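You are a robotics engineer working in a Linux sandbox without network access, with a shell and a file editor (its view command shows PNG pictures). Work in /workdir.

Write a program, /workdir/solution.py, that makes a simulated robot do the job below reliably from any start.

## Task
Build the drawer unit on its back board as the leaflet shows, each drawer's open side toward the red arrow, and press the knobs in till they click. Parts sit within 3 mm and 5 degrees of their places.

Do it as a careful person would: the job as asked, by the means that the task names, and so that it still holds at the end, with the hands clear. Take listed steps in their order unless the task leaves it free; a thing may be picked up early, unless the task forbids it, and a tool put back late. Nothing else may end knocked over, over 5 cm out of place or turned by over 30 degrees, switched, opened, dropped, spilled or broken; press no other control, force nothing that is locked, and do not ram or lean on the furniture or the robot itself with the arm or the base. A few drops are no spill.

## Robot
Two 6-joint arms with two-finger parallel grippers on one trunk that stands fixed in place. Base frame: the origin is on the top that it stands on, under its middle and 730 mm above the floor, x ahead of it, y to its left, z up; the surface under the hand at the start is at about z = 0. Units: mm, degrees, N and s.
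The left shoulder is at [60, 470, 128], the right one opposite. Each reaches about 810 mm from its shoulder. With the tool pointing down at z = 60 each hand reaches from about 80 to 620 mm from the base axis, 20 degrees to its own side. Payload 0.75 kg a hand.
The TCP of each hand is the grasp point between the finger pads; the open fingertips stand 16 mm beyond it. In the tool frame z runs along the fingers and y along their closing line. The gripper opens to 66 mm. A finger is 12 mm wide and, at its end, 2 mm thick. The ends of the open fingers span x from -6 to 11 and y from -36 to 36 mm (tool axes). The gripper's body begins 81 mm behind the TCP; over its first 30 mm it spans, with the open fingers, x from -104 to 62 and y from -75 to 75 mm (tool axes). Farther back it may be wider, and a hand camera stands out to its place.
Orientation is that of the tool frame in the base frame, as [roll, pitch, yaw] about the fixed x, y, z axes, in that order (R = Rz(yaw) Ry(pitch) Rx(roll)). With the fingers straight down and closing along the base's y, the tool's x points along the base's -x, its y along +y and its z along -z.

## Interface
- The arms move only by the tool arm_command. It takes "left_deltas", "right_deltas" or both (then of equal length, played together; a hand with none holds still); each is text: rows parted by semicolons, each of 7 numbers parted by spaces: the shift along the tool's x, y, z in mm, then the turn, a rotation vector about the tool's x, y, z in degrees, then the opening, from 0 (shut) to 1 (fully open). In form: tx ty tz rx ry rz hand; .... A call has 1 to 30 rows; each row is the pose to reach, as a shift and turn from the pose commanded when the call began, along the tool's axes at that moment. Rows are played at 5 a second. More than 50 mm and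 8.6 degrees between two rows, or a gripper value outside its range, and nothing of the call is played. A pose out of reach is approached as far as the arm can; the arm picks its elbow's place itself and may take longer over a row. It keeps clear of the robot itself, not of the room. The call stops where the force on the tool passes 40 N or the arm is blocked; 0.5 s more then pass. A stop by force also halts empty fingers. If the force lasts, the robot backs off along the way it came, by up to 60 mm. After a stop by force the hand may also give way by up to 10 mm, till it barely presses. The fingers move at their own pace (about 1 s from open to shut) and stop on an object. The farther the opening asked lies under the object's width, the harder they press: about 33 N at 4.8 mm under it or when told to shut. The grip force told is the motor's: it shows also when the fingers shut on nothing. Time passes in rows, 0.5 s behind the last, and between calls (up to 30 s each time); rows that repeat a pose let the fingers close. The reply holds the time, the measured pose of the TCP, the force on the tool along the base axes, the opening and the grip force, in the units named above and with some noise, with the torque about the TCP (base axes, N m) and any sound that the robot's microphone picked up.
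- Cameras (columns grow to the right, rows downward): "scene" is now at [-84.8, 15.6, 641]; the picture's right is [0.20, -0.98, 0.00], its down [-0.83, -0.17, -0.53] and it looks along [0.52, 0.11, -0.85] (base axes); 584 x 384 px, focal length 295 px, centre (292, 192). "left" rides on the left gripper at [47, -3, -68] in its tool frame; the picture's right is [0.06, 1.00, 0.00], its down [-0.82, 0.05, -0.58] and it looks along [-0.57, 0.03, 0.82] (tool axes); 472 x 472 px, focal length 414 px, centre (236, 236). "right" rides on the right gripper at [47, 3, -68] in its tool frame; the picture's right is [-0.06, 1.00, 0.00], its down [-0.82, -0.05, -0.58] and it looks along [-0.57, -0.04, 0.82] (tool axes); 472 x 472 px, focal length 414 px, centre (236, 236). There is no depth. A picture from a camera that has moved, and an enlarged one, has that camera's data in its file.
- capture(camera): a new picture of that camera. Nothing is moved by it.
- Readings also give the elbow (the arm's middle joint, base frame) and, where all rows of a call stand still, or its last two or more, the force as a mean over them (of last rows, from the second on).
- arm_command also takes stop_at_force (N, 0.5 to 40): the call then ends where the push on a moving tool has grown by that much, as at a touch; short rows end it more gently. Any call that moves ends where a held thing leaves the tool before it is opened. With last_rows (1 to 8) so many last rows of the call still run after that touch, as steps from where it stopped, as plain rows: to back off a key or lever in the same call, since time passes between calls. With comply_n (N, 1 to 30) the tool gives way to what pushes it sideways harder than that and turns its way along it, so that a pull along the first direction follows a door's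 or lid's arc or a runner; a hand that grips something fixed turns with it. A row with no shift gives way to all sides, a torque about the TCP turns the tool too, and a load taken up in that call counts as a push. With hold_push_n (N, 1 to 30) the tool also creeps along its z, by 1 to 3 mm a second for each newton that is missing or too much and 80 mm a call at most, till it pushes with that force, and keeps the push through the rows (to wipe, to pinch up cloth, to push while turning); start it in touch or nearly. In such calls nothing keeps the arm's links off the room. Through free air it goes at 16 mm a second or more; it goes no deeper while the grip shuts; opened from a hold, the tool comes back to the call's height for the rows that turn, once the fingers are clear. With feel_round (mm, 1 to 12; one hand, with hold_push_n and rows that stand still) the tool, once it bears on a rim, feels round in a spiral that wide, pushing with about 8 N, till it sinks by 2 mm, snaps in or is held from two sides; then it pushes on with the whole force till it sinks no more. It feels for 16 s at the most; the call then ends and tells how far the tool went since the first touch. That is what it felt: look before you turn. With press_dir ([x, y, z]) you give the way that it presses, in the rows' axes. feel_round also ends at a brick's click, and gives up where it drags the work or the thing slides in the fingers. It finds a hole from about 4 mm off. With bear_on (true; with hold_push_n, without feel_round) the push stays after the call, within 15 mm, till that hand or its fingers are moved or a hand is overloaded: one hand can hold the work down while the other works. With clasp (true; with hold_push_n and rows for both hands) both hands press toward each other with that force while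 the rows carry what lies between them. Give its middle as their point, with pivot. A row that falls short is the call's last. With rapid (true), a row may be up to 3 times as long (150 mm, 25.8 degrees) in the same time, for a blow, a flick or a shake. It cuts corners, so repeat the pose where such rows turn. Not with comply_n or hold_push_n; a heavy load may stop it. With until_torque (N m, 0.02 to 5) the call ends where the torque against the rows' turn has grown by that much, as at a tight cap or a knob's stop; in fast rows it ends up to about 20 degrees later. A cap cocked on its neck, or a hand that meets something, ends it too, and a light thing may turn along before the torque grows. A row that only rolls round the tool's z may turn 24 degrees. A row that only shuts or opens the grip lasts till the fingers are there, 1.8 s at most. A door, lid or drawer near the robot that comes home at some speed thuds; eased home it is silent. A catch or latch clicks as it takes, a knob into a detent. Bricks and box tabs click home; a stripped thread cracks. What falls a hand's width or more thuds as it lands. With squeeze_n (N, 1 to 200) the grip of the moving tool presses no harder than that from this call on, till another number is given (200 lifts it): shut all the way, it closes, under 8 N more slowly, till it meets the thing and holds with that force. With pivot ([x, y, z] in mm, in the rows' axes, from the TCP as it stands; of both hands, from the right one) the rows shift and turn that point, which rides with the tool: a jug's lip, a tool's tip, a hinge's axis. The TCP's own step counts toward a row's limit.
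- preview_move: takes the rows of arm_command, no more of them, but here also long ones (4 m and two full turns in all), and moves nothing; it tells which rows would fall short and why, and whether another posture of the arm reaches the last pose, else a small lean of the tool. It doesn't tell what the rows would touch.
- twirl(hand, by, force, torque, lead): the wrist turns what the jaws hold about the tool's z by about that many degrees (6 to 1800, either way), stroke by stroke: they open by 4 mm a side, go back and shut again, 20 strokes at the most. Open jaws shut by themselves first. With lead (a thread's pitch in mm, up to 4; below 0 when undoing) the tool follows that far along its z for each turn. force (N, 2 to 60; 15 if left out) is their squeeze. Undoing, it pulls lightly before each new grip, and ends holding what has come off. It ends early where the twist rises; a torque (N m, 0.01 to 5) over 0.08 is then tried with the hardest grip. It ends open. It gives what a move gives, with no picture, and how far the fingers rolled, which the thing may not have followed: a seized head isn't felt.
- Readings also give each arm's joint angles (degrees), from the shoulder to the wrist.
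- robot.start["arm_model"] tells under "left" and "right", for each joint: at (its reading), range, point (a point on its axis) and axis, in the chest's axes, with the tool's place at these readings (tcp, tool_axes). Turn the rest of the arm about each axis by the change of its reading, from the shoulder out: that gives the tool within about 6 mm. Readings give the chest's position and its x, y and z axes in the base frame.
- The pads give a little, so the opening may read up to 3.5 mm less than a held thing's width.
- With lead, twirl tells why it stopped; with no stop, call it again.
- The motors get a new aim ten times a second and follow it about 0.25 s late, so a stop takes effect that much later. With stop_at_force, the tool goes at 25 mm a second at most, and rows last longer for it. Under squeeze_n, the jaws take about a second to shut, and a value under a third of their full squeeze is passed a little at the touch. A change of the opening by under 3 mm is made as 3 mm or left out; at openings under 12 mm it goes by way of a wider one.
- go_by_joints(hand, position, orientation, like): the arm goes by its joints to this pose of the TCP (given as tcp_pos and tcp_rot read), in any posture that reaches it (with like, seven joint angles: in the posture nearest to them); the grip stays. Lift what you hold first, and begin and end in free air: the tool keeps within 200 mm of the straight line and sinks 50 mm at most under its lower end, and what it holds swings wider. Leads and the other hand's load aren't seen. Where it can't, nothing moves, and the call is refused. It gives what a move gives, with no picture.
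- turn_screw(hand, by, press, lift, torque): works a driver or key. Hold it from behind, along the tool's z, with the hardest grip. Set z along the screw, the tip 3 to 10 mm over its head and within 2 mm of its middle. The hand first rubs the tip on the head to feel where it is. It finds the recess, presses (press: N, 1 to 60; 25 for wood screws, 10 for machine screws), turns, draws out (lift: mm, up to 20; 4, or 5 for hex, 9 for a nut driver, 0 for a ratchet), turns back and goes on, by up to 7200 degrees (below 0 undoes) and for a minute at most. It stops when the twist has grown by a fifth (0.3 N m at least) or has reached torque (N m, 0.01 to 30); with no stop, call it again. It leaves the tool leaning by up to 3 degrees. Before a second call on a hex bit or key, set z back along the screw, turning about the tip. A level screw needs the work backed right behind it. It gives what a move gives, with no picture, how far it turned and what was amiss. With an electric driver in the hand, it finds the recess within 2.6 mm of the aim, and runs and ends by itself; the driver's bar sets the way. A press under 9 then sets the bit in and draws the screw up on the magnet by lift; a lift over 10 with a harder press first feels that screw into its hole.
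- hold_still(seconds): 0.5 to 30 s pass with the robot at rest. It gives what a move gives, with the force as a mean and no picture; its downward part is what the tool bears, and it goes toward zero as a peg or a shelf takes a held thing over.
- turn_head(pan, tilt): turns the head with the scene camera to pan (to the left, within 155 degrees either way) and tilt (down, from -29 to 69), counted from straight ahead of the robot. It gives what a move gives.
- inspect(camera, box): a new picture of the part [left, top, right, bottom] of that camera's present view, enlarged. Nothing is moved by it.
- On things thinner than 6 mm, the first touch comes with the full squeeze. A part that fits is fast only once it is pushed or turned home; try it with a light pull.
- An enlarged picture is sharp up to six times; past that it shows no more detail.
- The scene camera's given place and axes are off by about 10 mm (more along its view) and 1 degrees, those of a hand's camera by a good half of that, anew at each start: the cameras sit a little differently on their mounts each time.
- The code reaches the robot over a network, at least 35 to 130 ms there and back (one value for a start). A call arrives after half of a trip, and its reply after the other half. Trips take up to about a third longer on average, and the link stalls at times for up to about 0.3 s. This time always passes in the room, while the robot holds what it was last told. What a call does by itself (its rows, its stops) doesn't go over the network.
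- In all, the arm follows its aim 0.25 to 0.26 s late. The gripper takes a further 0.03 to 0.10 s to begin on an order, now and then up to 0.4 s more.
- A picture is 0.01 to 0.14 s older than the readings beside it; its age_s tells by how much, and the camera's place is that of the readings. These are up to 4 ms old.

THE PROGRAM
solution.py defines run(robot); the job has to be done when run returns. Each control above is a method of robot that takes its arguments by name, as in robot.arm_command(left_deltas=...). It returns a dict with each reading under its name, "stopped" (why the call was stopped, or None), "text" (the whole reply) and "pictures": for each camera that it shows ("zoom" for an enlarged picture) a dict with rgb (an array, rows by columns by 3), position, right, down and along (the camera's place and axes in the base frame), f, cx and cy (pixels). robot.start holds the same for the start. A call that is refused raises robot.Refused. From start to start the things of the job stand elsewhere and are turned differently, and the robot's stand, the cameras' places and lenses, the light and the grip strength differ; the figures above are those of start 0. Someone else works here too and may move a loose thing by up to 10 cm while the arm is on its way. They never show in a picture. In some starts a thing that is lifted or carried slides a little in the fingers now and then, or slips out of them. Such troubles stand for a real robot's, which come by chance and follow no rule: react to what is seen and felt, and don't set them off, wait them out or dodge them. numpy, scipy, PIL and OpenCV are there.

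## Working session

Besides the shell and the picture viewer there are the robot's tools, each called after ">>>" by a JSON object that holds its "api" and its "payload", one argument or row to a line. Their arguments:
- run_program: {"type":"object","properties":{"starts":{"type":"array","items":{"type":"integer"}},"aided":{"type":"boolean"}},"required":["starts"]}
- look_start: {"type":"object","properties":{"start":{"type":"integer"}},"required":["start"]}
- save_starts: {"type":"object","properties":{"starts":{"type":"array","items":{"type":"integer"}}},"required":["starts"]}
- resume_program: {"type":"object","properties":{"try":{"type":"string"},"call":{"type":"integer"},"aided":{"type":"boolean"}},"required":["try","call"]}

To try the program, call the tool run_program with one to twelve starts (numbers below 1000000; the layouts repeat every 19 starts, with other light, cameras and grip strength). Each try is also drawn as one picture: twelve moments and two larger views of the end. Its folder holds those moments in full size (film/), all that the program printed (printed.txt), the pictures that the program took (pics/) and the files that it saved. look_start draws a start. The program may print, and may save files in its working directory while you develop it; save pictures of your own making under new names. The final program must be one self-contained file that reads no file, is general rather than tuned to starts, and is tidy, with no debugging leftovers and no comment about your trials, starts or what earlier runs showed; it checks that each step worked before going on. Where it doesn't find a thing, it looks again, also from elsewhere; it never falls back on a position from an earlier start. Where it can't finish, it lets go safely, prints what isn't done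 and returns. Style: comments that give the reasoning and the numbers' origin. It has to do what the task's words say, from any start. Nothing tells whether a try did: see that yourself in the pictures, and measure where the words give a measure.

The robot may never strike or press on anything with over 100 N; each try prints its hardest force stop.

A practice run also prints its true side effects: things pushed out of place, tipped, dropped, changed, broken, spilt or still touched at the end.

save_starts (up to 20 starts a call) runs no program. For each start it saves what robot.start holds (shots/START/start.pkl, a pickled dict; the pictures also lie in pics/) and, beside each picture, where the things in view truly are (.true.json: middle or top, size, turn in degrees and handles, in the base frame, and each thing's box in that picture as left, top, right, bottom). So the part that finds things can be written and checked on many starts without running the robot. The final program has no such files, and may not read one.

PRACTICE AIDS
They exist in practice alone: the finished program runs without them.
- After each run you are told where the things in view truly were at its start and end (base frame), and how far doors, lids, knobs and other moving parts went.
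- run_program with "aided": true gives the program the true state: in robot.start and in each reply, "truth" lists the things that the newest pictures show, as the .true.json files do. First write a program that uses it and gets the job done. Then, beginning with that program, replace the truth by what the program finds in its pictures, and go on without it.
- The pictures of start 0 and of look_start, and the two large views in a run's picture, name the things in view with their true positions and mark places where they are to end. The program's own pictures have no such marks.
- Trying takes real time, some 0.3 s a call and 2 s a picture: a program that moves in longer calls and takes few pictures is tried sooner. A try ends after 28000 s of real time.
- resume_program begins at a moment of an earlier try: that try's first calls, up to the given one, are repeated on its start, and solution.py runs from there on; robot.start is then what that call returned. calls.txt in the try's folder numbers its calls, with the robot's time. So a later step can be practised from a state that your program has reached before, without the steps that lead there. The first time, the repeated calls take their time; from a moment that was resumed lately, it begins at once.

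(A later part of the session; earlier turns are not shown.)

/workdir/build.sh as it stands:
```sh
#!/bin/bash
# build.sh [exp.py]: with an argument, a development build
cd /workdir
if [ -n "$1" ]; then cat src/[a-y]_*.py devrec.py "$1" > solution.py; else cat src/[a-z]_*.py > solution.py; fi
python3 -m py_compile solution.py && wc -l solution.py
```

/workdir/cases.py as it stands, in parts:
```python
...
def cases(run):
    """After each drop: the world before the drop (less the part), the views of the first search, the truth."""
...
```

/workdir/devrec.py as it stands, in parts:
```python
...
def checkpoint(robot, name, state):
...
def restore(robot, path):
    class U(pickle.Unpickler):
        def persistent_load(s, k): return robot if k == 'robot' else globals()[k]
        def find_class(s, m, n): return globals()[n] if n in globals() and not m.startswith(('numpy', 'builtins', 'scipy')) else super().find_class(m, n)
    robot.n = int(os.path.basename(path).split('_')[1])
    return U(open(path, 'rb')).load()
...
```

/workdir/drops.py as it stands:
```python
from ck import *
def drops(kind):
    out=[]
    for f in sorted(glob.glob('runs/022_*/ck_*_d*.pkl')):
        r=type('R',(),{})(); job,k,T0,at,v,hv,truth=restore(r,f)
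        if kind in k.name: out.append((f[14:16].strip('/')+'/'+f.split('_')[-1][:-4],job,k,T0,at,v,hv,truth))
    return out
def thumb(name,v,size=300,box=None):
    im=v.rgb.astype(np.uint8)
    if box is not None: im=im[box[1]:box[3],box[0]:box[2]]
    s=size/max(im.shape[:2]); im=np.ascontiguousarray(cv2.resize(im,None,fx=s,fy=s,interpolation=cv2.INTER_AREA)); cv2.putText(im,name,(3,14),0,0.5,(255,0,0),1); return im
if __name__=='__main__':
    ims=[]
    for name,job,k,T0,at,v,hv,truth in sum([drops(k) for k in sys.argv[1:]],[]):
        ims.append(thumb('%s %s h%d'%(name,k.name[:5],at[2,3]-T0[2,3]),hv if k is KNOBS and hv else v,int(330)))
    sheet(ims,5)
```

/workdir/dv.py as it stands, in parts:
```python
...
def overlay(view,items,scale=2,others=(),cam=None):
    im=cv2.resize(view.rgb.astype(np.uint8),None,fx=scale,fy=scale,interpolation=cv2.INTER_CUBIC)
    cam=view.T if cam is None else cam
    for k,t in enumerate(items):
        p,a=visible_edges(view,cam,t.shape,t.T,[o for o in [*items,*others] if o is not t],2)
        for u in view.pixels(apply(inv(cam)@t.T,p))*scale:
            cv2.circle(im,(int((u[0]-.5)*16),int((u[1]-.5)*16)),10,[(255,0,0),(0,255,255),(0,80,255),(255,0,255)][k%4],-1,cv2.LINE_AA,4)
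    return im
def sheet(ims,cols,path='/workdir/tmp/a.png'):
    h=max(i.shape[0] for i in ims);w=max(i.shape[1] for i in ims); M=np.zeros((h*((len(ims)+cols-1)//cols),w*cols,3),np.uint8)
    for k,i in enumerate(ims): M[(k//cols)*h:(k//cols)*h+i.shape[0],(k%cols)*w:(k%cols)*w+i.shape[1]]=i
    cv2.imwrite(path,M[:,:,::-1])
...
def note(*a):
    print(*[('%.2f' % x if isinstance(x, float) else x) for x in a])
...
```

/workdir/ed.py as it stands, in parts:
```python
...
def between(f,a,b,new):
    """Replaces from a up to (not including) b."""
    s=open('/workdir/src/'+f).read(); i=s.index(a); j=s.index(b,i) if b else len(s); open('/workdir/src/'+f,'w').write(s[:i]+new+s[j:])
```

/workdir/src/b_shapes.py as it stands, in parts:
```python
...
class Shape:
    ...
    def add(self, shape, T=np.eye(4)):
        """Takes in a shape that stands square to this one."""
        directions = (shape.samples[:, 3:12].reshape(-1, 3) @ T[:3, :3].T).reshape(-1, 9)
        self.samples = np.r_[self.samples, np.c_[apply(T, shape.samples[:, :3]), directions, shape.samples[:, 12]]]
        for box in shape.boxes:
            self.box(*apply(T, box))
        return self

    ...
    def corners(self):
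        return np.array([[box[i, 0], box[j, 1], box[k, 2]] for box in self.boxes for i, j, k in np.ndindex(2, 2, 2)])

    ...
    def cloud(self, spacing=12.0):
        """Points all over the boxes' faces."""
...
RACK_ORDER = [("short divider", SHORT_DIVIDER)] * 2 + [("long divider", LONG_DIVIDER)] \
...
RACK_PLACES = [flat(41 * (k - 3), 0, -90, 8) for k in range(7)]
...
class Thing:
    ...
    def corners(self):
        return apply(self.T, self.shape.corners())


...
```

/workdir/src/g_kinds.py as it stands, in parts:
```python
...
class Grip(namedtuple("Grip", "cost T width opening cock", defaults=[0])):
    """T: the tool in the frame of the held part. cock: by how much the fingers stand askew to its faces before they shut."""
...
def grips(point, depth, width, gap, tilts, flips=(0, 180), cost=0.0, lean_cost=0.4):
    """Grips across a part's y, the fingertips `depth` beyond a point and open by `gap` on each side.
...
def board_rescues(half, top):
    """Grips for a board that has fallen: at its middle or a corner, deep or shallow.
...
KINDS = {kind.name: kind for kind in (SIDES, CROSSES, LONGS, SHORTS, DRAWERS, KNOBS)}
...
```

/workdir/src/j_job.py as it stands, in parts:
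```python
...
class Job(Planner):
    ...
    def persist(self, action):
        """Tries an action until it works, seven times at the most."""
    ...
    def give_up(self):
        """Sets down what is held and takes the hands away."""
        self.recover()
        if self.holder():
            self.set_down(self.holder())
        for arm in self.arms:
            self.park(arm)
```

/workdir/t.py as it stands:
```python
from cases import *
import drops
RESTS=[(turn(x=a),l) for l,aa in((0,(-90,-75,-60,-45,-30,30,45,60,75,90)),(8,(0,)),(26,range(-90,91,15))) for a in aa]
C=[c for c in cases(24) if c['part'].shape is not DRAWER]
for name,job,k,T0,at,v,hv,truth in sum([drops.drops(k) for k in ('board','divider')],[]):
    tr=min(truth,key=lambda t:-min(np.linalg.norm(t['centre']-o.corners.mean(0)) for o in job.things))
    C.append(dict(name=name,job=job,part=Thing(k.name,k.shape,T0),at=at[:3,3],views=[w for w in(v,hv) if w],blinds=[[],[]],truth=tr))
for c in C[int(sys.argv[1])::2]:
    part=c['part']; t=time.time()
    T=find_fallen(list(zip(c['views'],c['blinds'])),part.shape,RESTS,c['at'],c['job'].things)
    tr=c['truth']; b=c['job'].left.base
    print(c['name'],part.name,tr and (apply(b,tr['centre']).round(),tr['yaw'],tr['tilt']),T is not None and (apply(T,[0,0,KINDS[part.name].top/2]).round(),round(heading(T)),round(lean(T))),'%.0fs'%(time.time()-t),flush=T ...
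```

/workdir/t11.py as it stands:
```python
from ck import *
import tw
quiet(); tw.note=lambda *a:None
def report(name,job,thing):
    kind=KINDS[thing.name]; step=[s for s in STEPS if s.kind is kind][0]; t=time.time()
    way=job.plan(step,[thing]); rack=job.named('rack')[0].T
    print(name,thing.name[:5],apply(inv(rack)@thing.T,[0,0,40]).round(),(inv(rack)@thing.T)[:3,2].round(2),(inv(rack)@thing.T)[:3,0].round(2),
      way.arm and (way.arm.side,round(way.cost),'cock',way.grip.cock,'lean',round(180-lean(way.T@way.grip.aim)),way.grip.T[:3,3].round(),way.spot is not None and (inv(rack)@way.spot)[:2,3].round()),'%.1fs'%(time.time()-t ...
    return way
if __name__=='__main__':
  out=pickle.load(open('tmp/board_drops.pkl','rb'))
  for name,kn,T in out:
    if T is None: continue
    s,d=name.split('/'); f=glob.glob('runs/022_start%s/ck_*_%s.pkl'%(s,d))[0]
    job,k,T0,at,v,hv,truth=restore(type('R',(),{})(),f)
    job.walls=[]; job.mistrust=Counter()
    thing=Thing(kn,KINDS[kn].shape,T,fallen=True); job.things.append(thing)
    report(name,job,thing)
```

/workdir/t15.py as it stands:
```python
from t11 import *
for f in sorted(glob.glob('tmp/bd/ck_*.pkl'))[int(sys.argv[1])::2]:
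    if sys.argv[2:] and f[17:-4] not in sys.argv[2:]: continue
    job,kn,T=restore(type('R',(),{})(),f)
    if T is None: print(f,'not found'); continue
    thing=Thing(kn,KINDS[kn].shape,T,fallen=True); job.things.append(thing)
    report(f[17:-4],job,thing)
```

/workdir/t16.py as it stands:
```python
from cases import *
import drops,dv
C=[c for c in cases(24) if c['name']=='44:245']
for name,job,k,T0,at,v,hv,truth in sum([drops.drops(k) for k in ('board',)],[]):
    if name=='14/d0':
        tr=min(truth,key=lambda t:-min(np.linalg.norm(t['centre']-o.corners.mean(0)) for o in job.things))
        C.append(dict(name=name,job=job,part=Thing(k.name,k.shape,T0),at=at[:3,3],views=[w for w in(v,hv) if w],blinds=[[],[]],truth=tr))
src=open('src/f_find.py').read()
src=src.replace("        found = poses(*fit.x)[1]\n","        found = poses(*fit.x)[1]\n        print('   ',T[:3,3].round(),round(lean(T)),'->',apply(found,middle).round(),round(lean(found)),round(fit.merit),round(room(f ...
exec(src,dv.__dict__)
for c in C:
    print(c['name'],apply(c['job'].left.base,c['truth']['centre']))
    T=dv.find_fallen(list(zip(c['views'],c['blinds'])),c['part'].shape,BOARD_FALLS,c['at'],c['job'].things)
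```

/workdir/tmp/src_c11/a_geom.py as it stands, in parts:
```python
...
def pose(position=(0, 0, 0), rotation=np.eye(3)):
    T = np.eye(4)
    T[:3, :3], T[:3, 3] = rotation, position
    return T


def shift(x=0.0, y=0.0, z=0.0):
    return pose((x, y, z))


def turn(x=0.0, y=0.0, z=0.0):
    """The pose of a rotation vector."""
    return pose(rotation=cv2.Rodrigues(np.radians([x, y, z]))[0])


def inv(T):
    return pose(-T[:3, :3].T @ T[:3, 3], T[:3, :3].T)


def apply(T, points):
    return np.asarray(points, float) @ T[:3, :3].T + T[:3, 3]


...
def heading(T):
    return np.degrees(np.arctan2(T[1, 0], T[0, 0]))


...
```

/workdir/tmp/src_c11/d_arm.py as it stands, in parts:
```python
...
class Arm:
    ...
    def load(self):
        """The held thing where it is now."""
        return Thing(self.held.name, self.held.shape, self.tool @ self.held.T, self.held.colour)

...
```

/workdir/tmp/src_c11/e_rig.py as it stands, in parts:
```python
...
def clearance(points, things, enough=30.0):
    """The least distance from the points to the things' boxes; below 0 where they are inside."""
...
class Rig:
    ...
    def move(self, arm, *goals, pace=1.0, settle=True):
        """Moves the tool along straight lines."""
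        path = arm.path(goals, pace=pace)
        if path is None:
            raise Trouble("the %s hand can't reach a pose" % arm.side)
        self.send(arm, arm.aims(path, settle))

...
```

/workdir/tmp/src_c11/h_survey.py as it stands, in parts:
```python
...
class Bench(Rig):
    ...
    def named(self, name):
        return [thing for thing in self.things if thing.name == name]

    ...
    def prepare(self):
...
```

```bash
cd /workdir; export OMP_NUM_THREADS=1 OPENBLAS_NUM_THREADS=1; sed -i 's/ if fit.merit>-5 else 0//; s/T\[:3,3\].round(),round(lean(T))/T[:3,3].round(),round(lean(T)),round(heading(T))/' t16.py; python3 t16.py 2>&1 | awk 'NR%4==2 || /^[0-9]/' | head -40; python3 t.py 0 2>&1 | grep -E "44:245|14/d0"
```

```text
44:245 [221.83 340.04  61.  ]
    [254. 288.  96.] 90 0 -> [259. 287.  94.] 83 -41 2.5 [130 110] [245 338]
    [254. 238.  63.] 15 0 -> [253. 242.  65.] 17 -45 16.3 [ 35 113] [229 204]
    [239. 303.  96.] 90 90 -> [239. 304.  99.] 87 -49 10.8 [92 98] [251 348]
    [269. 238.  63.] 15 0 -> [264. 240.  63.] 17 -46 13.3 [ 52 101] [218 220]
    [254. 248.  64.] 0 0 -> [250. 250.  68.] 5 -48 28.1 [56 67] [201 240]
    [239. 243.  63.] 15 0 -> [237. 244.  66.] 18 -37 16.2 [ 58 110] [229 176]
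    [269. 258.  63.] 15 0 -> [269. 263.  67.] 15 -48 8.1 [75 63] [165 277]
    [254. 258.  63.] 15 0 -> [250. 262.  68.] 14 -47 11.2 [76 48] [170 268]
    [254. 258.  63.] 15 172 -> [249. 263.  65.] 15 -47 7.1 [65 67] [180 272]
    [284. 238.  63.] 15 0 -> [283. 241.  65.] 18 -52 17.3 [32 89] [214 209]
  fallen []
14/d0 [424.33 326.27  61.  ]
    [414. 321.  65.] 150 -90 -> [412. 322.  65.] 131 -61 -3.2 [88 95] [299 342]
    [424. 326.  68.] 165 -90 -> [420. 324.  70.] 163 -85 0.9 [128  96] [399 449]
    [439. 331.  39.] 150 -90 -> [432. 327.  52.] 147 -78 -4.2 [34 39] [234 295]
    [429. 326.  65.] 150 -90 -> [424. 325.  65.] 133 -73 -4.0 [83 85] [339 387]
    [419. 326.  65.] 150 -83 -> [420. 324.  67.] 157 -82 -0.5 [98 97] [406 438]
    [424. 326.  60.] 135 -83 -> [420. 324.  61.] 132 -73 -4.0 [40 50] [279 324]
    [434. 326.  68.] 180 -90 -> [431. 325.  69.] 176 -89 -1.2 [138 159] [438 463]
    [424. 326.  52.] 120 -90 -> [415. 323.  57.] 157 -100 -6.8 [24 53] [343 386]
    [449. 336.  50.] 180 -90 -> [451. 338.  45.] 175 -57 -4.1 [17 44] [163 191]
    [434. 331.  39.] 150 -83 -> [429. 327.  51.] 139 -64 -4.1 [26 35] [198 258]
44:245 short divider (array([222., 340.,  61.]), -90.0, 23) False 12s
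14/d0 side board (array([424., 326.,  61.]), -90.0, 23) False 11s
```

```bash
cd /workdir; export OMP_NUM_THREADS=1 OPENBLAS_NUM_THREADS=1; cat > t17.py <<'EOF'
from cases import *
import drops,dv
C=[c for c in cases(24) if c['name']=='44:245']
for name,job,k,T0,at,v,hv,truth in sum([drops.drops(k) for k in ('board',)],[]):
    if name=='14/d0':
        tr=min(truth,key=lambda t:-min(np.linalg.norm(t['centre']-o.corners.mean(0)) for o in job.things))
        C.append(dict(name=name,job=job,part=Thing(k.name,k.shape,T0),at=at[:3,3],views=[w for w in(v,hv) if w],blinds=[[],[]],truth=tr))
ims=[]
for c,sg in zip(C,(1,1)):
    job=c['job']; print(c['at'],c['part'].T[:3,3],[(t.name,t.T[:3,3].round()) for t in job.things if t.name in KINDS and t.name!='drawer'])
    ctr=apply(job.left.base,c['truth']['centre']); top=KINDS[c['part'].name].top
    T=shift(*ctr)@turn(z=heading(job.left.base))@turn(y=23*sg)@turn(z=-90)@shift(z=-top/2)
    th=Thing('',c['part'].shape,T); print(clearance(apply(T,th.shape.cloud()),job.things))
    for v in c['views']: ims.append(overlay(v,[th]+[t for t in job.things if t.name in KINDS or t.name in('unit','wall')],600/max(v.size)))
sheet(ims,2)
EOF
python3 t17.py
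```

```text
[253.82 338.3  119.84] [252.67 339.01   8.  ] [('short divider', array([212., 340.,   8.]))]
-1.9500764768574437
[408.71 325.65  91.58] [411.28 325.03   8.  ] [('short divider', array([206., 323.,   8.])), ('short divider', array([247., 324.,   8.])), ('long divider', array([288., 324.,   8.])), ('cross board', array([329., 324.,   8.])), ('cross board', array([370., 325.,   8.])), ('side board', array([452., 325.,   8.]))]
-0.8565646473406332
```

View /workdir/tmp/a.png

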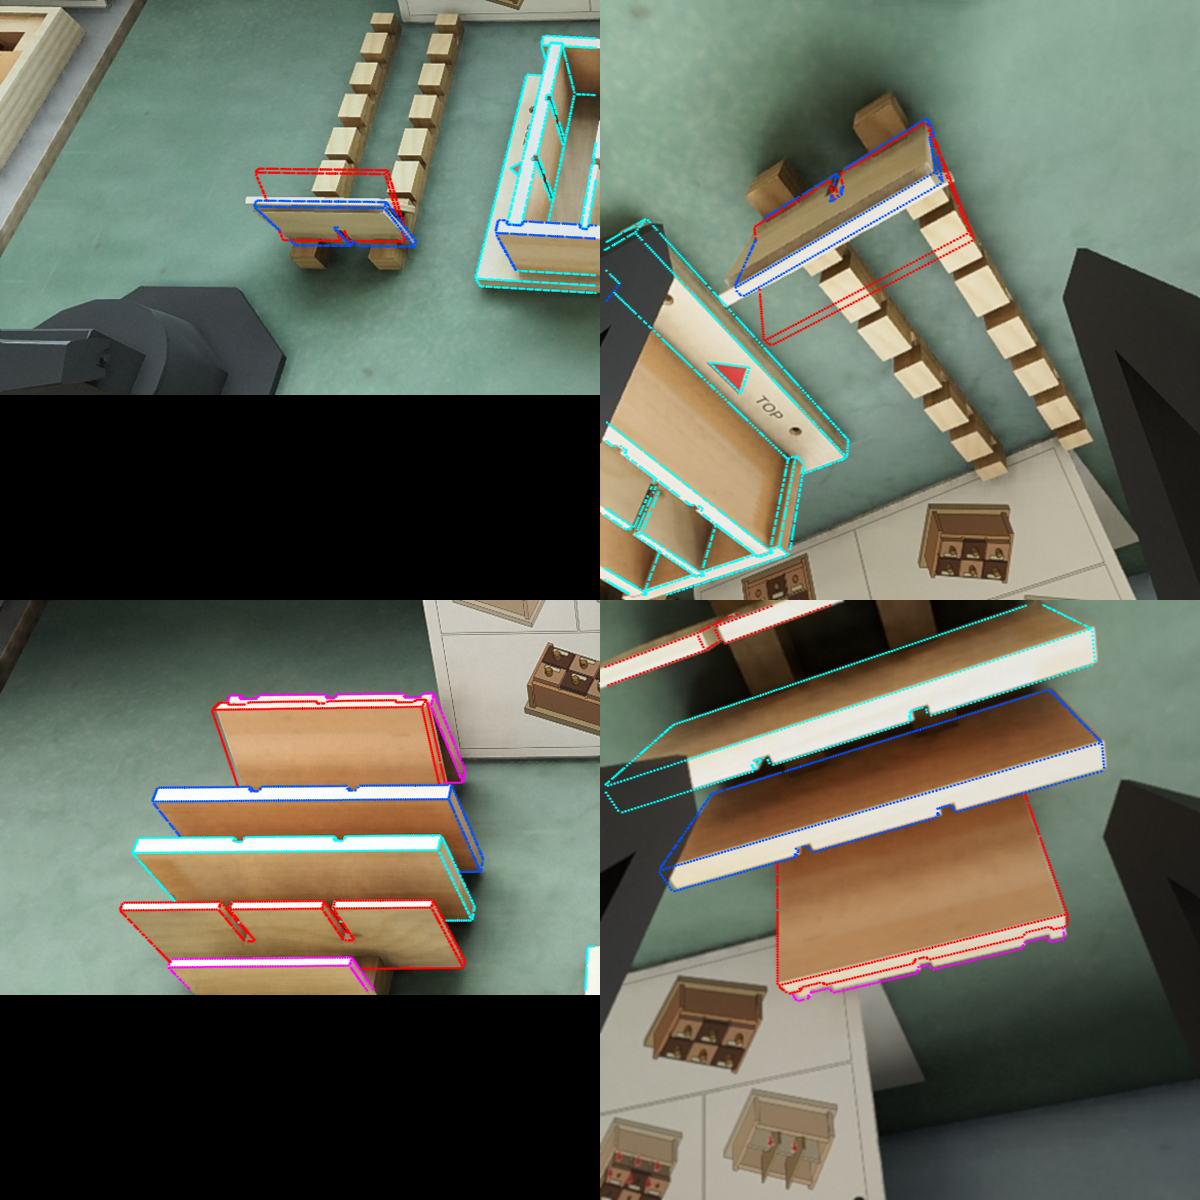

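```bash
cd /workdir; cat slips.py; python3 slips.py 2>&1 | tail -40; python3 dg.py 23
```

```text
import pickle,glob,sys
for f in sorted(glob.glob('runs/0[0-9][0-9]_*/calls.pkl')):
    if f[5:8] in('022',) or int(f[5:8])<int(sys.argv[1]): continue
    try: log=[c for c in pickle.load(open(f,'rb')) if c[1]=='arm_command']
    except Exception as e: continue
    for i,(n,name,k,r) in enumerate(log):
        if r.get('stopped') and 'left the tool' in r['stopped']:
            side='left' if 'left_deltas' in k else 'right'; w=side+'_grip_width'
            g=[j for j in range(i) if log[j][3][w]>log[i-1][3][w]+3]
            p0=log[g[-1]+1][3] if g else r
            print(f[5:-10],n,side,'t',r.get('t'),'calls since grip',i-g[-1]-1,'from',p0[side+'_tcp_pos'],'at',r[side+'_tcp_pos'],'w',p0[w],r.get('heard'))
Traceback (most recent call last):
  File "/workdir/slips.py", line 3, in <module>
    if f[5:8] in('022',) or int(f[5:8])<int(sys.argv[1]): continue
                                            ~~~~~~~~^^^
IndexError: list index out of range
== 20 draw | S(l) i. | S(l) i. | C(l) i...... | C(l) i...... | L(l) i...... | Sh(l) i.... | Sh(l) i.... | D(l20) i.. | D(l20) i.. | D(l40) i.. | D(l10) i.. | D(r20>) | D(l) i.. | D(l50) i.. | K(r50) i.P | K(r45) i.P | K(r15) i.P | K(r15>) | K(l45) i.P | K(r20>) | K(l45) i.P | K(r25>) | K(l45) i.pP
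== 26 | S(l) i. | S(l) i. | C(l) i...... | C(l) i...... | L(l) i...... | Sh(l) i.... | Sh(l) i..F1+ i.F0- i.... | D(l10) i.. | D(l20) i.. | D(l40) i.. | D(l30) i.. | D(r50) i.. | D(r>) | D(l10) i.. | K(l45) i.P | K(r50) i.P | K(r15) i.P | K(r>) | K(l45) i.F0+ i.P | K(r>) | K(r45) i.P | K(r20>)
   T[a knob isn't where it was @629] | K(r>)
   T[the fingers didn't close on the knob @641] | K(r>) !! | K(r20>) | K(r45) i.P
== 33 draw | S(l) i. | S(l) i. | C(l) i...... | C(l) i......... STR [ 8.81 -0.09] left i........
   T[the unit or the held part isn't where it should be @240] i !! i !! i !! i !! i !! i !!  
== 42 | S(l) i. | S(l) i. | C(l) i...... | C(l) i...... | L(l) i........ | Sh(l) i.... | Sh(l) i.... | D(r50) i.. | D(l30) i.. | D(l20) i.. | D(r>) | D(l20) i.. | D(r>) | D(l20) i.. | D(l40) i.. | K(r45) i.P | K(r45) i.P | K(r15) i.P | K(r>) | K(l40) i.P | K(r20>) | K(r40) i.P | K(r20>) | K(r45) i.P
== 44 | S(l)
   T[the left arm stopped: stopped in row 4 (left hand): the held thing left the @38] found(55.) | S(l) i. | S:none
   T[no side board is within reach @77] | S:none !! | S:none !! | S:none !! | S:none !! | S:none !! | S:none !!
== 46 draw | S(l) i. | S(l)
   T[the left arm stopped: stopped in row 4 (left hand): the held thing left the @82] found(0.3) | S(l) i. | C(l) i...... | C(l) i...... | L(l) i...... | Sh(l) i.F0- i.... | Sh(l) i.... | D(l) i.. | D(l20) i.. | D(l30) i.. | D(r30) i.. | D(r40) i.. | D(l20) i.. | K(r50) i.P | K(r45) i.P | K(r40) i.P | K(r15) i.P | K(r15)
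   T[a knob isn't where it was @573] | K(r15) i.P | K:none
   T[no knob is to be seen @643] | K(r20) i.P
== 47 | S(l) i. | S(l) i. | C(l) i...... | C(l) i...... | L(l) i....... STR [6.32 0.05] left i...... STR [ 6.45 -0.11] left i........ | Sh(l) i.... | Sh(l) i.... | D(l20) i.. | D(l10) i.. | D(r>) | D(l10) i.. | D(l30) i.. | D(r10>) | D(l10) i.. | D(l40)
   T[the left arm stopped: stopped in row 6 (left hand): the held thing left the @517] found(87.) | D(r38>) found(0.3) | D(l20>) | D(l10) i.. | K(r50) i.P | K(r45) i.P | K(r40) i.P | K(r40) i.P | K(r15>) | K(r40) i.P | K(r20>) | K(r45) i.P
== 48 draw | S(l) i. | S(l) i. | C(l) i...... | C(l) i...... | L(l) i...... | Sh(l) i.... | Sh(l) i.... | D(l30>) | D(l) i.. | D(l30) i.. | D(r30) i.. | D(r50) i.. | D(r20) i.. | D(r30) i.. | K(r45) i.P | K(r45) i.P | K(r45) i.P | K(r40) i.P | K(r15) i.P | K(r20) i.P
```

```bash
cd /workdir; python3 dg.py 24 4 6 33 44 | cut -c1-420
```

```text
== 33 draw | S(l) DROP
   T[the side board isn't in the hand as it should be @62] found(11.) found(73.) | S(l12)
   T[the fingers landed on something @86] | S:none
   T[no side board is to be seen @110] found(179) | S(l1)
   T[the left arm stopped: stopped in row 5 (left hand): the force on the tool p @133] | S(l2>) found(89.) | S(l90>)
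   T[something is in the way where the side board was to be set down @200] found(84.)
   T[there is no room to set the side board down @216]
   T[there is no room to set the side board down @229]  
== 4 | S(l) DROP
   T[the side board isn't in the hand as it should be @42] found(150) found(3.9) | S(l) i. | S(l29>)
   T[the fingers didn't close on the side board @88] found(179) found(90.) | S(l89>) | S(l) i. | C(l) i...... | C(l) i...... | L(l) i.F0+ i...... | Sh(l) DROP
   T[the short divider isn't in the hand as it should be @284] | Sh(l10) i.... | Sh:none
   T[no short divider is to be seen @328] found(0.3) | Sh(l) DROP
   T[the short divider isn't in the hand as it should be @347] found(90.) | Sh(l90>)
   T[something is in the way where the short divider was to be set down @371]
   T[something is in the way where the short divider was to be set down @385]
   T[something is in the way where the short divider was to be set down @399] | Sh(l) i.... | D(r50) DROP
   T[the drawer isn't in the hand as it should be @458] found(0.2) | D(l20) i.. | D(l30) i.. | D(r30) i.. | D(r>) | D(l10) i.. | D(r>) | D(l10) i.. | D(l40) DROP
   T[the drawer isn't in the hand as it should be @635] found(0.2) | D(l40) i.. | K(r45) DROP
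   T[the knob isn't in the hand as it should be @689] | K(r45) i.P | K(r25) i.P | K(r15) DROP
   T[the knob isn't in the hand as it should be @757] | K(r25) i.P | K(r45) i.P | K(r20>) | K(r40) i.P | K(r>) | K(r45) i.P
== 44 | S(l) i. | S(l) i. | C(l) i...... | C(l) DROP
   T[the cross board isn't in the hand as it should be @121] found(0.1) | C(l) i.F0+ i...... | L(l) i.F0+ i...... | Sh(l) DROP
   T[the short divider isn't in the hand as it should be @247] found(23.) found(3.6) | Sh(l23>)
   T[the short divider isn't in the hand as it should be @269] found(89.) | Sh:none
   T[no short divider is within reach @285] | Sh:none
   T[no short divider is within reach @297] | Sh:none
   T[no short divider is within reach @309] found(89.) | Sh:none
   T[no short divider is within reach @321] | Sh:none
   T[no short divider is within reach @331]
== 6 | S(l) i.F0+ i. | S(l) DROP
   T[the side board isn't in the hand as it should be @79] found(0.3) | S(l>) | S(l) i. | C(l) i.F0+ i...... | C(l) i...... | L(l) DROP
   T[the long divider isn't in the hand as it should be @228] found(0.0) | L(l) i...... | Sh(l) i..F1+ i..F1+ i..F1+ i.... | Sh(l10) i..F1+ i.... | D(l10) DROP
   T[the drawer isn't in the hand as it should be @430] found(0.0) found(88.) | D(r40) i... | D(r10>)
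   T[the right arm stopped: stopped in row 6 (right hand): the held thing left t @479] found(88.) | D(l30) i.. | D(r30) i.F0+ i.. | D(r20>) DROP
   T[the drawer isn't in the hand as it should be @560] found(0.1) | D(r20>) | D(l20) i.. | D(r58>) DROP
   T[the drawer isn't in the hand as it should be @617] found(88.) | D(r48>) found(0.2) | D(l20) i.. | D(r2>) found(88.) | D(r59>) found(0.2) | D(r40) i.. | K(r45) i.P | K(r>)
   T[the right arm stopped: stopped in row 5 (right hand): the held thing left t @777] | K(r25) i.P | K(r15>) | K(r40) i.P | K(r15) DROP
   T[the knob isn't in the hand as it should be @860] | K(r30) i.P | K(r20>)
   T[the fingers didn't close on the knob @897] | K(r20>)
   T[the fingers didn't close on the knob @911] | K(r20>) | K(r45) i.P | K(r20>) | K(r45) i.P
```

```bash
cd /workdir; export OMP_NUM_THREADS=1 OPENBLAS_NUM_THREADS=1; cat > t18.py <<'EOF'
# synthetic leaning / flat boards
from t11 import *
job,_,_=restore(type('R',(),{})(),'tmp/bd/ck_000_bd_%s.pkl'%sys.argv[1])
rack=job.named('rack')[0].T; base=[t for t in job.things if t.name not in KINDS or t.name=='drawer']
for k,n,present in ((5,6,range(7)),(5,4,range(7)),(6,5,range(7)),(4,3,range(5)),(3,4,range(5)),(3,2,range(4)),(2,1,range(3)),(1,0,range(2)),(0,1,range(2))):
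  name,shape=RACK_ORDER[k]; kind=KINDS[name]; h=kind.half[1]; nk=KINDS[RACK_ORDER[n][0]]; s=np.sign(n-k)
  for ang in (13,23,35):
    job.things=base+[Thing(*RACK_ORDER[i],rack@RACK_PLACES[i]) for i in present if i!=k]
    edge=np.array([RACK_PLACES[n][0,3]-s*nk.half[1],0,8+nk.top]); L=(edge[2]-26)/np.cos(np.radians(ang))
    if L>kind.top: L=kind.top; edge[2]=26+L*np.cos(np.radians(ang))
    T=rack@shift(*edge)@turn(y=s*ang)@shift(-s*h,3,-L)@turn(z=-90)
    thing=Thing(name,shape,T,fallen=True); job.things.append(thing)
    report('%d on %d, %d deg, out %d'%(k,n,ang,kind.top-L),job,thing)
EOF
python3 t18.py 3_38 | cut -c1-30,72-
```

```text
5 on 6, 13 deg, out 16 side  [-1. -0.] ('left', 123, 'cock', 12, 'lean', 1, array([-4.,  0., 86.]), array([82.,  0.])) 0.7s
5 on 6, 23 deg, out 12 side  [-1. -0.] ('left', 131, 'cock', 24, 'lean', 1, array([-4.,  0., 86.]), array([82.,  0.])) 0.9s
5 on 6, 35 deg, out 3 side  [9-0.] None 1.1s
5 on 4, 13 deg, out 16 side  [  0.] ('left', 123, 'cock', -12, 'lean', 1, array([-4.,  0., 86.]), array([82.,  0.])) 0.7s
5 on 4, 23 deg, out 12 side  [  0.] ('left', 131, 'cock', -24, 'lean', 1, array([-4.,  0., 86.]), array([82.,  0.])) 1.0s
5 on 4, 35 deg, out 3 side  [7 0.] None 1.2s
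6 on 5, 13 deg, out 16 side  [-1.  0.] ('left', 123, 'cock', 12, 'lean', 1, array([ 4.,  0., 86.]), array([123.,   0.])) 0.7s
6 on 5, 23 deg, out 12 side  [-1.  0.] ('left', 131, 'cock', 24, 'lean', 1, array([ 4.,  0., 86.]), array([123.,   0.])) 1.0s
6 on 5, 35 deg, out 3 side  [11.  0.] None 1.4s
4 on 3, 13 deg, out 16 cross [  0.] ('left', 123, 'cock', 12, 'lean', 1, array([ 4.,  0., 86.]), array([41.,  0.])) 0.5s
4 on 3, 23 deg, out 12 cross [  0.] ('left', 131, 'cock', 24, 'lean', 1, array([ 4.,  0., 86.]), array([41.,  0.])) 0.8s
4 on 3, 35 deg, out 3 cross [3 0.] None 1.0s
3 on 4, 13 deg, out 16 cross [ -0.] ('left', 123, 'cock', 12, 'lean', 1, array([-4.,  0., 86.]), array([0., 0.])) 0.5s
3 on 4, 23 deg, out 12 cross [ -0.] ('left', 131, 'cock', -24, 'lean', 1, array([ 4.,  0., 86.]), array([0., 0.])) 0.9s
3 on 4, 35 deg, out 3 cross [ -0.] None 1.2s
3 on 2, 13 deg, out 24 cross [-1.  0.] ('left', 107, 'cock', 12, 'lean', 1, array([ 4.,  0., 75.]), array([0., 0.])) 0.3s
3 on 2, 23 deg, out 21 cross [-1.  0.] ('left', 116, 'cock', 0, 'lean', 23, array([79.,  0., 86.]), array([0., 0.])) 0.5s
3 on 2, 35 deg, out 13 cross [-1.  0.] ('left', 127, 'cock', 24, 'lean', 11, array([ 4.,  0., 86.]), array([0., 0.])) 0.6s
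2 on 1, 13 deg, out 16 long  [-1.  0.] ('left', 104, 'cock', 0, 'lean', 13, array([79.,  0., 67.]), array([-41.,   0.])) 0.1s
2 on 1, 23 deg, out 13 long  [-1.  0.] ('left', 107, 'cock', 0, 'lean', 30, array([84.,  0., 64.]), array([-41.,   0.])) 0.1s
2 on 1, 35 deg, out 5 long  [-1.  0.] ('left', 114, 'cock', 12, 'lean', 29, array([84.,  0., 64.]), array([-41.,   0.])) 0.2s
1 on 0, 13 deg, out 16 short [0. -1.  0.] ('left', 122, 'cock', 12, 'lean', 20, array([10.,  0., 75.]), array([-82.,   0.])) 0.7s
1 on 0, 23 deg, out 13 short [0. -1.  0.] ('left', 129, 'cock', 24, 'lean', 18, array([10.,  0., 75.]), array([-82.,   0.])) 0.7s
1 on 0, 35 deg, out 5 short [-. -1.  0.] None 0.7s
0 on 1, 13 deg, out 16 short [-1. -0.] ('left', 120, 'cock', -12, 'lean', 1, array([ 4.,  0., 78.]), array([-41.,   0.])) 0.6s
0 on 1, 23 deg, out 13 short [-1. -0.] ('left', 128, 'cock', 24, 'lean', 1, array([28.,  0., 78.]), array([-41.,   0.])) 0.9s
0 on 1, 35 deg, out 5 short [-. -1. -0.] None 1.1s
```

```bash
cd /workdir; export OMP_NUM_THREADS=1 OPENBLAS_NUM_THREADS=1; cat > /tmp/e3.py <<'EOF'
from ed import *
between('g_kinds.py','def board_rescues','# A drawer is held by its front','''def board_rescues(half, top):
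    """Grips for a board that has fallen: at its middle or a corner, or where it leans on another, at its very edge or an end.

    The hand is too broad to lie parallel to a board that lies on the rails. Its jaws are set round the edge askew
    instead, and turn the board as they shut.
    """
    corner, end = half[0] - 22, half[0] - 14
    spots = [(x, depth, 7, tilt, cost) for x in (0, corner) for depth, cost in ((24, 0), (13, 12))
             for tilt in (-20, 0, 20, 40, 55) + (70, 85) * (x > 0)]
    spots += [(0, 8, 3.5, tilt, 18) for tilt in (-20, 0, 20)] + [(end, top / 2, 3.5, tilt, 0) for tilt in (40, 55, 70, 85)]
    return [Grip(cost + 0.6 * abs(cock) + 0.15 * abs(tilt) + 0.05 * x, grip.T, grip.width, grip.opening + 0.4 * abs(cock), cock)
            for (x, depth, gap, tilt, cost), s, cock in product(spots, (1, -1), (0, 12, -12, 24, -24, 35, -35, 44, -44)) if x or s > 0
            for grip in grips((s * x, 0, top - depth), 0, 2 * half[1], gap, (s * tilt,))]


''')
EOF
python3 /tmp/e3.py; python3 t18.py 3_38 | cut -c1-30,72-; (python3 t15.py 0 & python3 t15.py 1; wait) | grep -v False
```

```text
5 on 6, 13 deg, out 16 side  [-1. -0.] ('left', 123, 'cock', 12, 'lean', 1, array([-4.,  0., 86.]), array([82.,  0.])) 0.8s
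5 on 6, 23 deg, out 12 side  [-1. -0.] ('left', 131, 'cock', -12, 'lean', 11, array([ 4.,  0., 91.]), array([82.,  0.])) 1.1s
5 on 6, 35 deg, out 3 side  [9-0.] None 1.4s
5 on 4, 13 deg, out 16 side  [  0.] ('left', 123, 'cock', -12, 'lean', 1, array([-4.,  0., 86.]), array([82.,  0.])) 0.9s
5 on 4, 23 deg, out 12 side  [  0.] ('left', 131, 'cock', -12, 'lean', 11, array([-4.,  0., 91.]), array([82.,  0.])) 1.2s
5 on 4, 35 deg, out 3 side  [7 0.] None 1.6s
6 on 5, 13 deg, out 16 side  [-1.  0.] ('left', 123, 'cock', 12, 'lean', 1, array([ 4.,  0., 86.]), array([123.,   0.])) 0.8s
6 on 5, 23 deg, out 12 side  [-1.  0.] ('left', 131, 'cock', -12, 'lean', 11, array([-4.,  0., 91.]), array([123.,   0.])) 1.2s
6 on 5, 35 deg, out 3 side  [11.  0.] ('left', 162, 'cock', 35, 'lean', 56, array([-70.,   0.,  51.]), array([123.,  25.])) 1.8s
4 on 3, 13 deg, out 16 cross [  0.] ('left', 123, 'cock', 12, 'lean', 1, array([ 4.,  0., 86.]), array([41.,  0.])) 0.7s
4 on 3, 23 deg, out 12 cross [  0.] ('left', 131, 'cock', -12, 'lean', 11, array([-4.,  0., 91.]), array([41.,  0.])) 1.1s
4 on 3, 35 deg, out 3 cross [3 0.] None 1.5s
3 on 4, 13 deg, out 16 cross [ -0.] ('left', 123, 'cock', 12, 'lean', 1, array([-4.,  0., 86.]), array([0., 0.])) 0.7s
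3 on 4, 23 deg, out 12 cross [ -0.] ('left', 131, 'cock', 12, 'lean', 11, array([-4.,  0., 91.]), array([0., 0.])) 1.0s
3 on 4, 35 deg, out 3 cross [ -0.] ('left', 150, 'cock', -35, 'lean', 56, array([-96.,   0.,  51.]), array([123.,  51.])) 1.6s
3 on 2, 13 deg, out 24 cross [-1.  0.] ('left', 107, 'cock', 12, 'lean', 1, array([ 4.,  0., 75.]), array([0., 0.])) 0.3s
3 on 2, 23 deg, out 21 cross [-1.  0.] ('left', 116, 'cock', 0, 'lean', 23, array([79.,  0., 86.]), array([0., 0.])) 0.5s
3 on 2, 35 deg, out 13 cross [-1.  0.] ('left', 127, 'cock', 24, 'lean', 11, array([ 4.,  0., 86.]), array([0., 0.])) 0.8s
2 on 1, 13 deg, out 16 long  [-1.  0.] ('left', 104, 'cock', 0, 'lean', 13, array([79.,  0., 67.]), array([-41.,   0.])) 0.1s
2 on 1, 23 deg, out 13 long  [-1.  0.] ('left', 107, 'cock', 0, 'lean', 30, array([84.,  0., 64.]), array([-41.,   0.])) 0.2s
2 on 1, 35 deg, out 5 long  [-1.  0.] ('left', 114, 'cock', 12, 'lean', 29, array([84.,  0., 64.]), array([-41.,   0.])) 0.2s
1 on 0, 13 deg, out 16 short [0. -1.  0.] ('left', 122, 'cock', 12, 'lean', 20, array([10.,  0., 75.]), array([-82.,   0.])) 0.8s
1 on 0, 23 deg, out 13 short [0. -1.  0.] ('left', 129, 'cock', 24, 'lean', 18, array([10.,  0., 75.]), array([-82.,   0.])) 0.9s
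1 on 0, 35 deg, out 5 short [-. -1.  0.] None 0.9s
0 on 1, 13 deg, out 16 short [-1. -0.] ('left', 120, 'cock', -12, 'lean', 1, array([ 4.,  0., 78.]), array([-41.,   0.])) 0.7s
0 on 1, 23 deg, out 13 short [-1. -0.] ('left', 125, 'cock', 0, 'lean', 23, array([-4.,  0., 83.]), array([-41.,   0.])) 0.8s
0 on 1, 35 deg, out 5 short [-. -1. -0.] None 1.2s
tmp/bd/ck_000_bd_14_d0.pkl not found
15_d0 side  [82.  4. 48.] [-0.  0.  1.] [ 0.01 -1.    0.  ] ('left', 100, 'cock', 0, 'lean', 0, array([ 4.,  0., 75.]), array([82.,  0.])) 0.4s
1_124 side  [ 82. -22.  48.] [-0. -0.  1.] [-0. -1. -0.] ('left', 100, 'cock', 0, 'lean', 0, array([ 4.,  0., 75.]), array([82., -0.])) 0.7s
15_d2 cross [70.  1. 33.] [ 1.    0.02 -0.  ] [ 0.02 -1.    0.  ] ('left', 135, 'cock', -35, 'lean', 55, array([-88.,   0.,  69.]), array([41., -0.])) 1.1s
26_d3 short [-22.   1.  30.] [ 1. -0. -0.] [0. 1. 0.] ('left', 174, 'cock', -44, 'lean', 46, array([48.,  0., 68.]), array([-41.,   8.])) 0.8s
33_60 side  [94.  2. 68.] [ 0.18 -0.   -0.98] [ 0.01  1.   -0.  ] ('left', 119, 'cock', 12, 'lean', 2, array([ 4.,  0., 86.]), array([123.,   0.])) 0.7s
1_210 cross [ 97. 105.   5.] [0.07 1.   0.  ] [-1.    0.07  0.  ] None 1.2s
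33_d3 short [-33.  -1.  28.] [1. 0. 0.] [-0.  1. -0.] None 0.7s
2_d0 side  [168.  80.   6.] [ 0.3   0.95 -0.  ] [ 0.95 -0.3   0.  ] None 1.2s
3_105 side  [82.  9. 49.] [-0.01  0.    1.  ] [ 0.01 -1.    0.  ] ('left', 100, 'cock', 0, 'lean', 0, array([ 4.,  0., 75.]), array([82.,  0.])) 0.8s
37_d0 side  [137.  -5.  33.] [ 0.98 -0.2  -0.  ] [-0.2  -0.98 -0.  ] ('left', 136, 'cock', -35, 'lean', 55, array([-65.,   0.,  65.]), array([123.,   0.])) 1.0s
4_40 side  [56. -0. 70.] [ 0.34  0.01 -0.94] [-0.    1.    0.01] ('left', 119, 'cock', 12, 'lean', 8, array([ 4.,  0., 86.]), array([82.,  0.])) 0.7s
6_77 side  [71. -0. 70.] [ 0. -0. -1.] [-0.01  1.   -0.  ] ('left', 107, 'cock', 0, 'lean', 0, array([ 4.,  0., 75.]), array([82.,  0.])) 0.4s
tmp/bd/ck_000_bd_44_245.pkl not found
4_345 short [-77.   8.  31.] [ 0.99  0.12 -0.  ] [-0.12  0.99  0.01] ('left', 142, 'cock', 44, 'lean', 46, array([-1.,  0., 68.]), array([-82.,   0.])) 1.0s
```

```bash
cd /workdir; cat > exp_lean.py <<'EOF'
def go(robot):
    job=Job(robot); job.prepare(); checkpoint(robot,'ready',job); rest(robot,job)
def rest(robot,job):
    rng=np.random.default_rng(); tried=set(); see=Job.see_load
    def see_load(self,arm):
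        n=len(self.done)
        see(self,arm)
        if n not in tried and self.taken.spot is None and not self.taken.thing.fallen:
            tried.add(n)
            dx=rng.choice([-1,1])*rng.uniform(6,16)
            T=shift(dx,rng.uniform(-12,12),rng.uniform(42,55))@pose(self.taken.T[:3,3],(turn(y=rng.uniform(-6,6))@turn(z=rng.uniform(-3,3))@self.taken.T)[:3,:3])
            self.move(arm,T@inv(arm.held.T),pace=0.6)
            note('DROP',arm.held.name,arm.load.T[:3,3],'call',robot.n)
            self.grip(arm,self.taken.grip.width+8,rows=2); self.move(arm,shift(z=70)@arm.tool); self.grip(arm,0)
            see(self,arm)
    Job.see_load=see_load
    rec=Job.recover
    def recover(self):
        rec(self); checkpoint(robot,'r',self)
    Job.recover=recover
    try:
        while len(job.done)<7:
            job.persist(job.next_step); checkpoint(robot,'s%d'%(len(job.done)-1),job)
        job.persist(job.finish)
        print('ALL DONE')
    except Trouble as e:
        print('FAILED',e); job.give_up()
EOF
./build.sh exp_lean.py
```

```text
2442 solution.py
```

>>> {"api": "run_program", "payload": {
  "starts": [0,2,5,12],
  "aided": true
}}

```text
start 0: the program ran to its end; ended at 487 s after 270 calls; force stops 1, the hardest at 58 N; side effects: none; picture: runs/025_start0/film.png
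truly, at the start (base frame, mm): grooved back board middle [241.0, 149.0, 9.0], turned -15.0 degrees; short divider middle [207.0, 385.0, 46.0], turned -90.0 degrees; short divider middle [248.0, 385.0, 46.0], turned -90.0 degrees; long divider middle [289.0, 385.0, 46.0], turned -90.0 degrees; cross board middle [330.0, 385.0, 50.0], turned -90.0 degrees; cross board middle [371.0, 385.0, 50.0], turned -90.0 degrees; side board middle [412.0, 385.0, 50.0], turned -90.0 degrees; side board middle [453.0, 385.0, 50.0], turned -90.0 degrees; pale drawer middle [155.0, -26.0, 44.0], turned -102.0 degrees; dark drawer middle [170.0, -136.0, 44.0], turned -119.0 degrees; pale drawer middle [301.0, -169.0, 44.0], turned -86.0 degrees; dark drawer middle [274.0, -24.0, 44.0], turned -114.0 degrees; pale drawer middle [434.0, 46.0, 44.0], turned -83.0 degrees; dark drawer middle [425.0, -52.0, 44.0], turned -55.0 degrees; brass knob middle [210.0, -215.0, 23.0], turned 90.0 degrees; brass knob middle [220.0, -264.0, 9.0], turned 30.0 degrees
truly, at the end (base frame, mm): grooved back board middle [237.0, 152.0, 9.0], turned -15.0 degrees; short divider middle [207.0, 385.0, 46.0], turned -90.0 degrees; short divider middle [248.0, 385.0, 46.0], turned -90.0 degrees; long divider middle [289.0, 385.0, 46.0], turned -90.0 degrees; cross board middle [330.0, 385.0, 50.0], turned -90.0 degrees; cross board middle [369.0, 385.0, 50.0], turned -90.0 degrees; side board middle [395.0, 404.0, 60.0], turned -90.0 degrees; side board middle [330.0, 114.0, 52.0], turned 75.0 degrees; pale drawer middle [155.0, -26.0, 44.0], turned -102.0 degrees; dark drawer middle [170.0, -136.0, 44.0], turned -119.0 degrees; pale drawer middle [301.0, -169.0, 44.0], turned -86.0 degrees; dark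 drawer middle [274.0, -24.0, 44.0], turned -114.0 degrees; pale drawer middle [434.0, 46.0, 44.0], turned -83.0 degrees; dark drawer middle [425.0, -52.0, 44.0], turned -55.0 degrees; brass knob middle [210.0, -215.0, 23.0], turned 90.0 degrees; brass knob middle [220.0, -264.0, 9.0], turned 30.0 degrees
FAILED no side board is within reach
real 855 sim 473 calls 270

start 2: the program ran to its end; ended at 1020 s after 596 calls; force stops 0; side effects: none; picture: runs/025_start2/film.png
truly, at the start (base frame, mm): grooved back board middle [252.0, 99.0, 9.0], turned -87.0 degrees; short divider middle [207.0, 335.0, 46.0], turned -90.0 degrees; short divider middle [248.0, 335.0, 46.0], turned -90.0 degrees; long divider middle [289.0, 335.0, 46.0], turned -90.0 degrees; cross board middle [330.0, 335.0, 50.0], turned -90.0 degrees; cross board middle [371.0, 335.0, 50.0], turned -90.0 degrees; side board middle [412.0, 335.0, 50.0], turned -90.0 degrees; side board middle [453.0, 335.0, 50.0], turned -90.0 degrees; pale drawer middle [121.0, -76.0, 44.0], turned 32.0 degrees; dark drawer middle [212.0, -161.0, 44.0], turned -76.0 degrees; pale drawer middle [335.0, -203.0, 44.0], turned -83.0 degrees; dark drawer middle [318.0, -110.0, 44.0], turned -90.0 degrees; pale drawer middle [420.0, 6.0, 44.0], turned -89.0 degrees; dark drawer middle [420.0, -93.0, 44.0], turned -115.0 degrees; brass knob middle [210.0, -265.0, 23.0], turned 90.0 degrees; brass knob middle [207.0, -336.0, 9.0], turned -4.0 degrees
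truly, at the end (base frame, mm): grooved back board middle [251.0, 99.0, 9.0], turned -87.0 degrees; short divider middle [148.0, 315.0, 16.0], turned -85.0 degrees; short divider middle [241.0, 68.0, 56.0], turned -177.0 degrees; long divider middle [239.0, 99.0, 56.0], turned 93.0 degrees; cross board middle [182.0, 96.0, 52.0], turned -87.0 degrees; cross board middle [296.0, 102.0, 52.0], turned 93.0 degrees; side board middle [233.0, 198.0, 52.0], turned -177.0 degrees; side board middle [244.0, 0.0, 52.0], turned 3.0 degrees; pale drawer middle [121.0, -76.0, 44.0], turned 32.0 degrees; dark drawer middle [212.0, -161.0, 44.0], turned -76.0 degrees; pale drawer middle [335.0, -203.0, 44.0], turned -83.0 degrees; dark drawer middle [318.0, -110.0, 44.0], turned -90.0 degrees; pale drawer middle [420.0, 6.0, 44.0], turned -89.0 degrees; dark drawer middle [420.0, -93.0, 44.0], turned -115.0 degrees; brass knob middle [210.0, -265.0, 23.0], turned 90.0 degrees; brass knob middle [207.0, -336.0, 9.0], turned -4.0 degrees
FAILED no short divider is within reach
real 1697 sim 1004 calls 596

start 5: the program ran to its end; ended at 1035 s after 394 calls; force stops 0; side effects: none; picture: runs/025_start5/film.png
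truly, at the start (base frame, mm): grooved back board middle [207.0, 114.0, 9.0], turned -1.0 degrees; short divider middle [207.0, 385.0, 46.0], turned -90.0 degrees; short divider middle [248.0, 385.0, 46.0], turned -90.0 degrees; long divider middle [289.0, 385.0, 46.0], turned -90.0 degrees; cross board middle [330.0, 385.0, 50.0], turned -90.0 degrees; cross board middle [371.0, 385.0, 50.0], turned -90.0 degrees; side board middle [412.0, 385.0, 50.0], turned -90.0 degrees; side board middle [453.0, 385.0, 50.0], turned -90.0 degrees; pale drawer middle [229.0, -49.0, 44.0], turned -85.0 degrees; dark drawer middle [125.0, -79.0, 44.0], turned -62.0 degrees; pale drawer middle [291.0, -165.0, 44.0], turned -106.0 degrees; dark drawer middle [380.0, 28.0, 44.0], turned -75.0 degrees; pale drawer middle [480.0, -43.0, 44.0], turned -119.0 degrees; dark drawer middle [361.0, -62.0, 44.0], turned 4.0 degrees; brass knob middle [210.0, -215.0, 23.0], turned 90.0 degrees; brass knob middle [273.0, -297.0, 9.0], turned 46.0 degrees
truly, at the end (base frame, mm): grooved back board middle [238.0, 146.0, 9.0], turned -24.0 degrees; short divider middle [207.0, 385.0, 46.0], turned -90.0 degrees; short divider middle [248.0, 385.0, 46.0], turned -90.0 degrees; long divider middle [289.0, 385.0, 46.0], turned -90.0 degrees; cross board middle [347.0, 378.0, 60.0], turned -90.0 degrees; cross board middle [373.0, 385.0, 50.0], turned -90.0 degrees; side board middle [142.0, 174.0, 52.0], turned -113.0 degrees; side board middle [324.0, 94.0, 52.0], turned 66.0 degrees; pale drawer middle [229.0, -49.0, 44.0], turned -85.0 degrees; dark drawer middle [125.0, -79.0, 44.0], turned -62.0 degrees; pale drawer middle [291.0, -165.0, 44.0], turned -106.0 degrees; dark drawer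 middle [380.0, 28.0, 44.0], turned -75.0 degrees; pale drawer middle [480.0, -43.0, 44.0], turned -119.0 degrees; dark drawer middle [361.0, -62.0, 44.0], turned 4.0 degrees; brass knob middle [210.0, -215.0, 23.0], turned 90.0 degrees; brass knob middle [273.0, -297.0, 9.0], turned 46.0 degrees
FAILED no cross board is to be seen
real 1708 sim 1033 calls 394

start 12: the program ran to its end; ended at 529 s after 382 calls; force stops 0; side effects: none; picture: runs/025_start12/film.png
truly, at the start (base frame, mm): grooved back board middle [270.0, 236.0, 9.0], turned 149.0 degrees; short divider middle [207.0, 485.0, 46.0], turned -90.0 degrees; short divider middle [248.0, 485.0, 46.0], turned -90.0 degrees; long divider middle [289.0, 485.0, 46.0], turned -90.0 degrees; cross board middle [330.0, 485.0, 50.0], turned -90.0 degrees; cross board middle [371.0, 485.0, 50.0], turned -90.0 degrees; side board middle [412.0, 485.0, 50.0], turned -90.0 degrees; side board middle [453.0, 485.0, 50.0], turned -90.0 degrees; pale drawer middle [30.0, 166.0, 44.0], turned -55.0 degrees; dark drawer middle [151.0, -21.0, 44.0], turned -79.0 degrees; pale drawer middle [304.0, -44.0, 44.0], turned -82.0 degrees; dark drawer middle [274.0, 39.0, 44.0], turned -85.0 degrees; pale drawer middle [389.0, 32.0, 44.0], turned -93.0 degrees; dark drawer middle [399.0, -59.0, 44.0], turned -93.0 degrees; brass knob middle [210.0, -115.0, 23.0], turned 90.0 degrees; brass knob middle [198.0, -206.0, 9.0], turned 109.0 degrees
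truly, at the end (base frame, mm): grooved back board middle [268.0, 238.0, 9.0], turned 149.0 degrees; short divider middle [207.0, 485.0, 46.0], turned -90.0 degrees; short divider middle [248.0, 485.0, 46.0], turned -90.0 degrees; long divider middle [317.0, 476.0, 29.0], turned -91.0 degrees; cross board middle [303.0, 298.0, 52.0], turned 149.0 degrees; cross board middle [245.0, 200.0, 52.0], turned -31.0 degrees; side board middle [189.0, 299.0, 52.0], turned -120.0 degrees; side board middle [359.0, 198.0, 52.0], turned -121.0 degrees; pale drawer middle [30.0, 166.0, 44.0], turned -55.0 degrees; dark drawer middle [151.0, -21.0, 44.0], turned -79.0 degrees; pale drawer middle [304.0, -44.0, 44.0], turned -82.0 degrees; dark drawer middle [274.0, 39.0, 44.0], turned -85.0 degrees; pale drawer middle [389.0, 32.0, 44.0], turned -93.0 degrees; dark drawer middle [399.0, -59.0, 44.0], turned -93.0 degrees; brass knob middle [210.0, -115.0, 23.0], turned 90.0 degrees; brass knob middle [198.0, -206.0, 9.0], turned 109.0 degrees
FAILED no long divider is within reach
real 997 sim 506 calls 382
```

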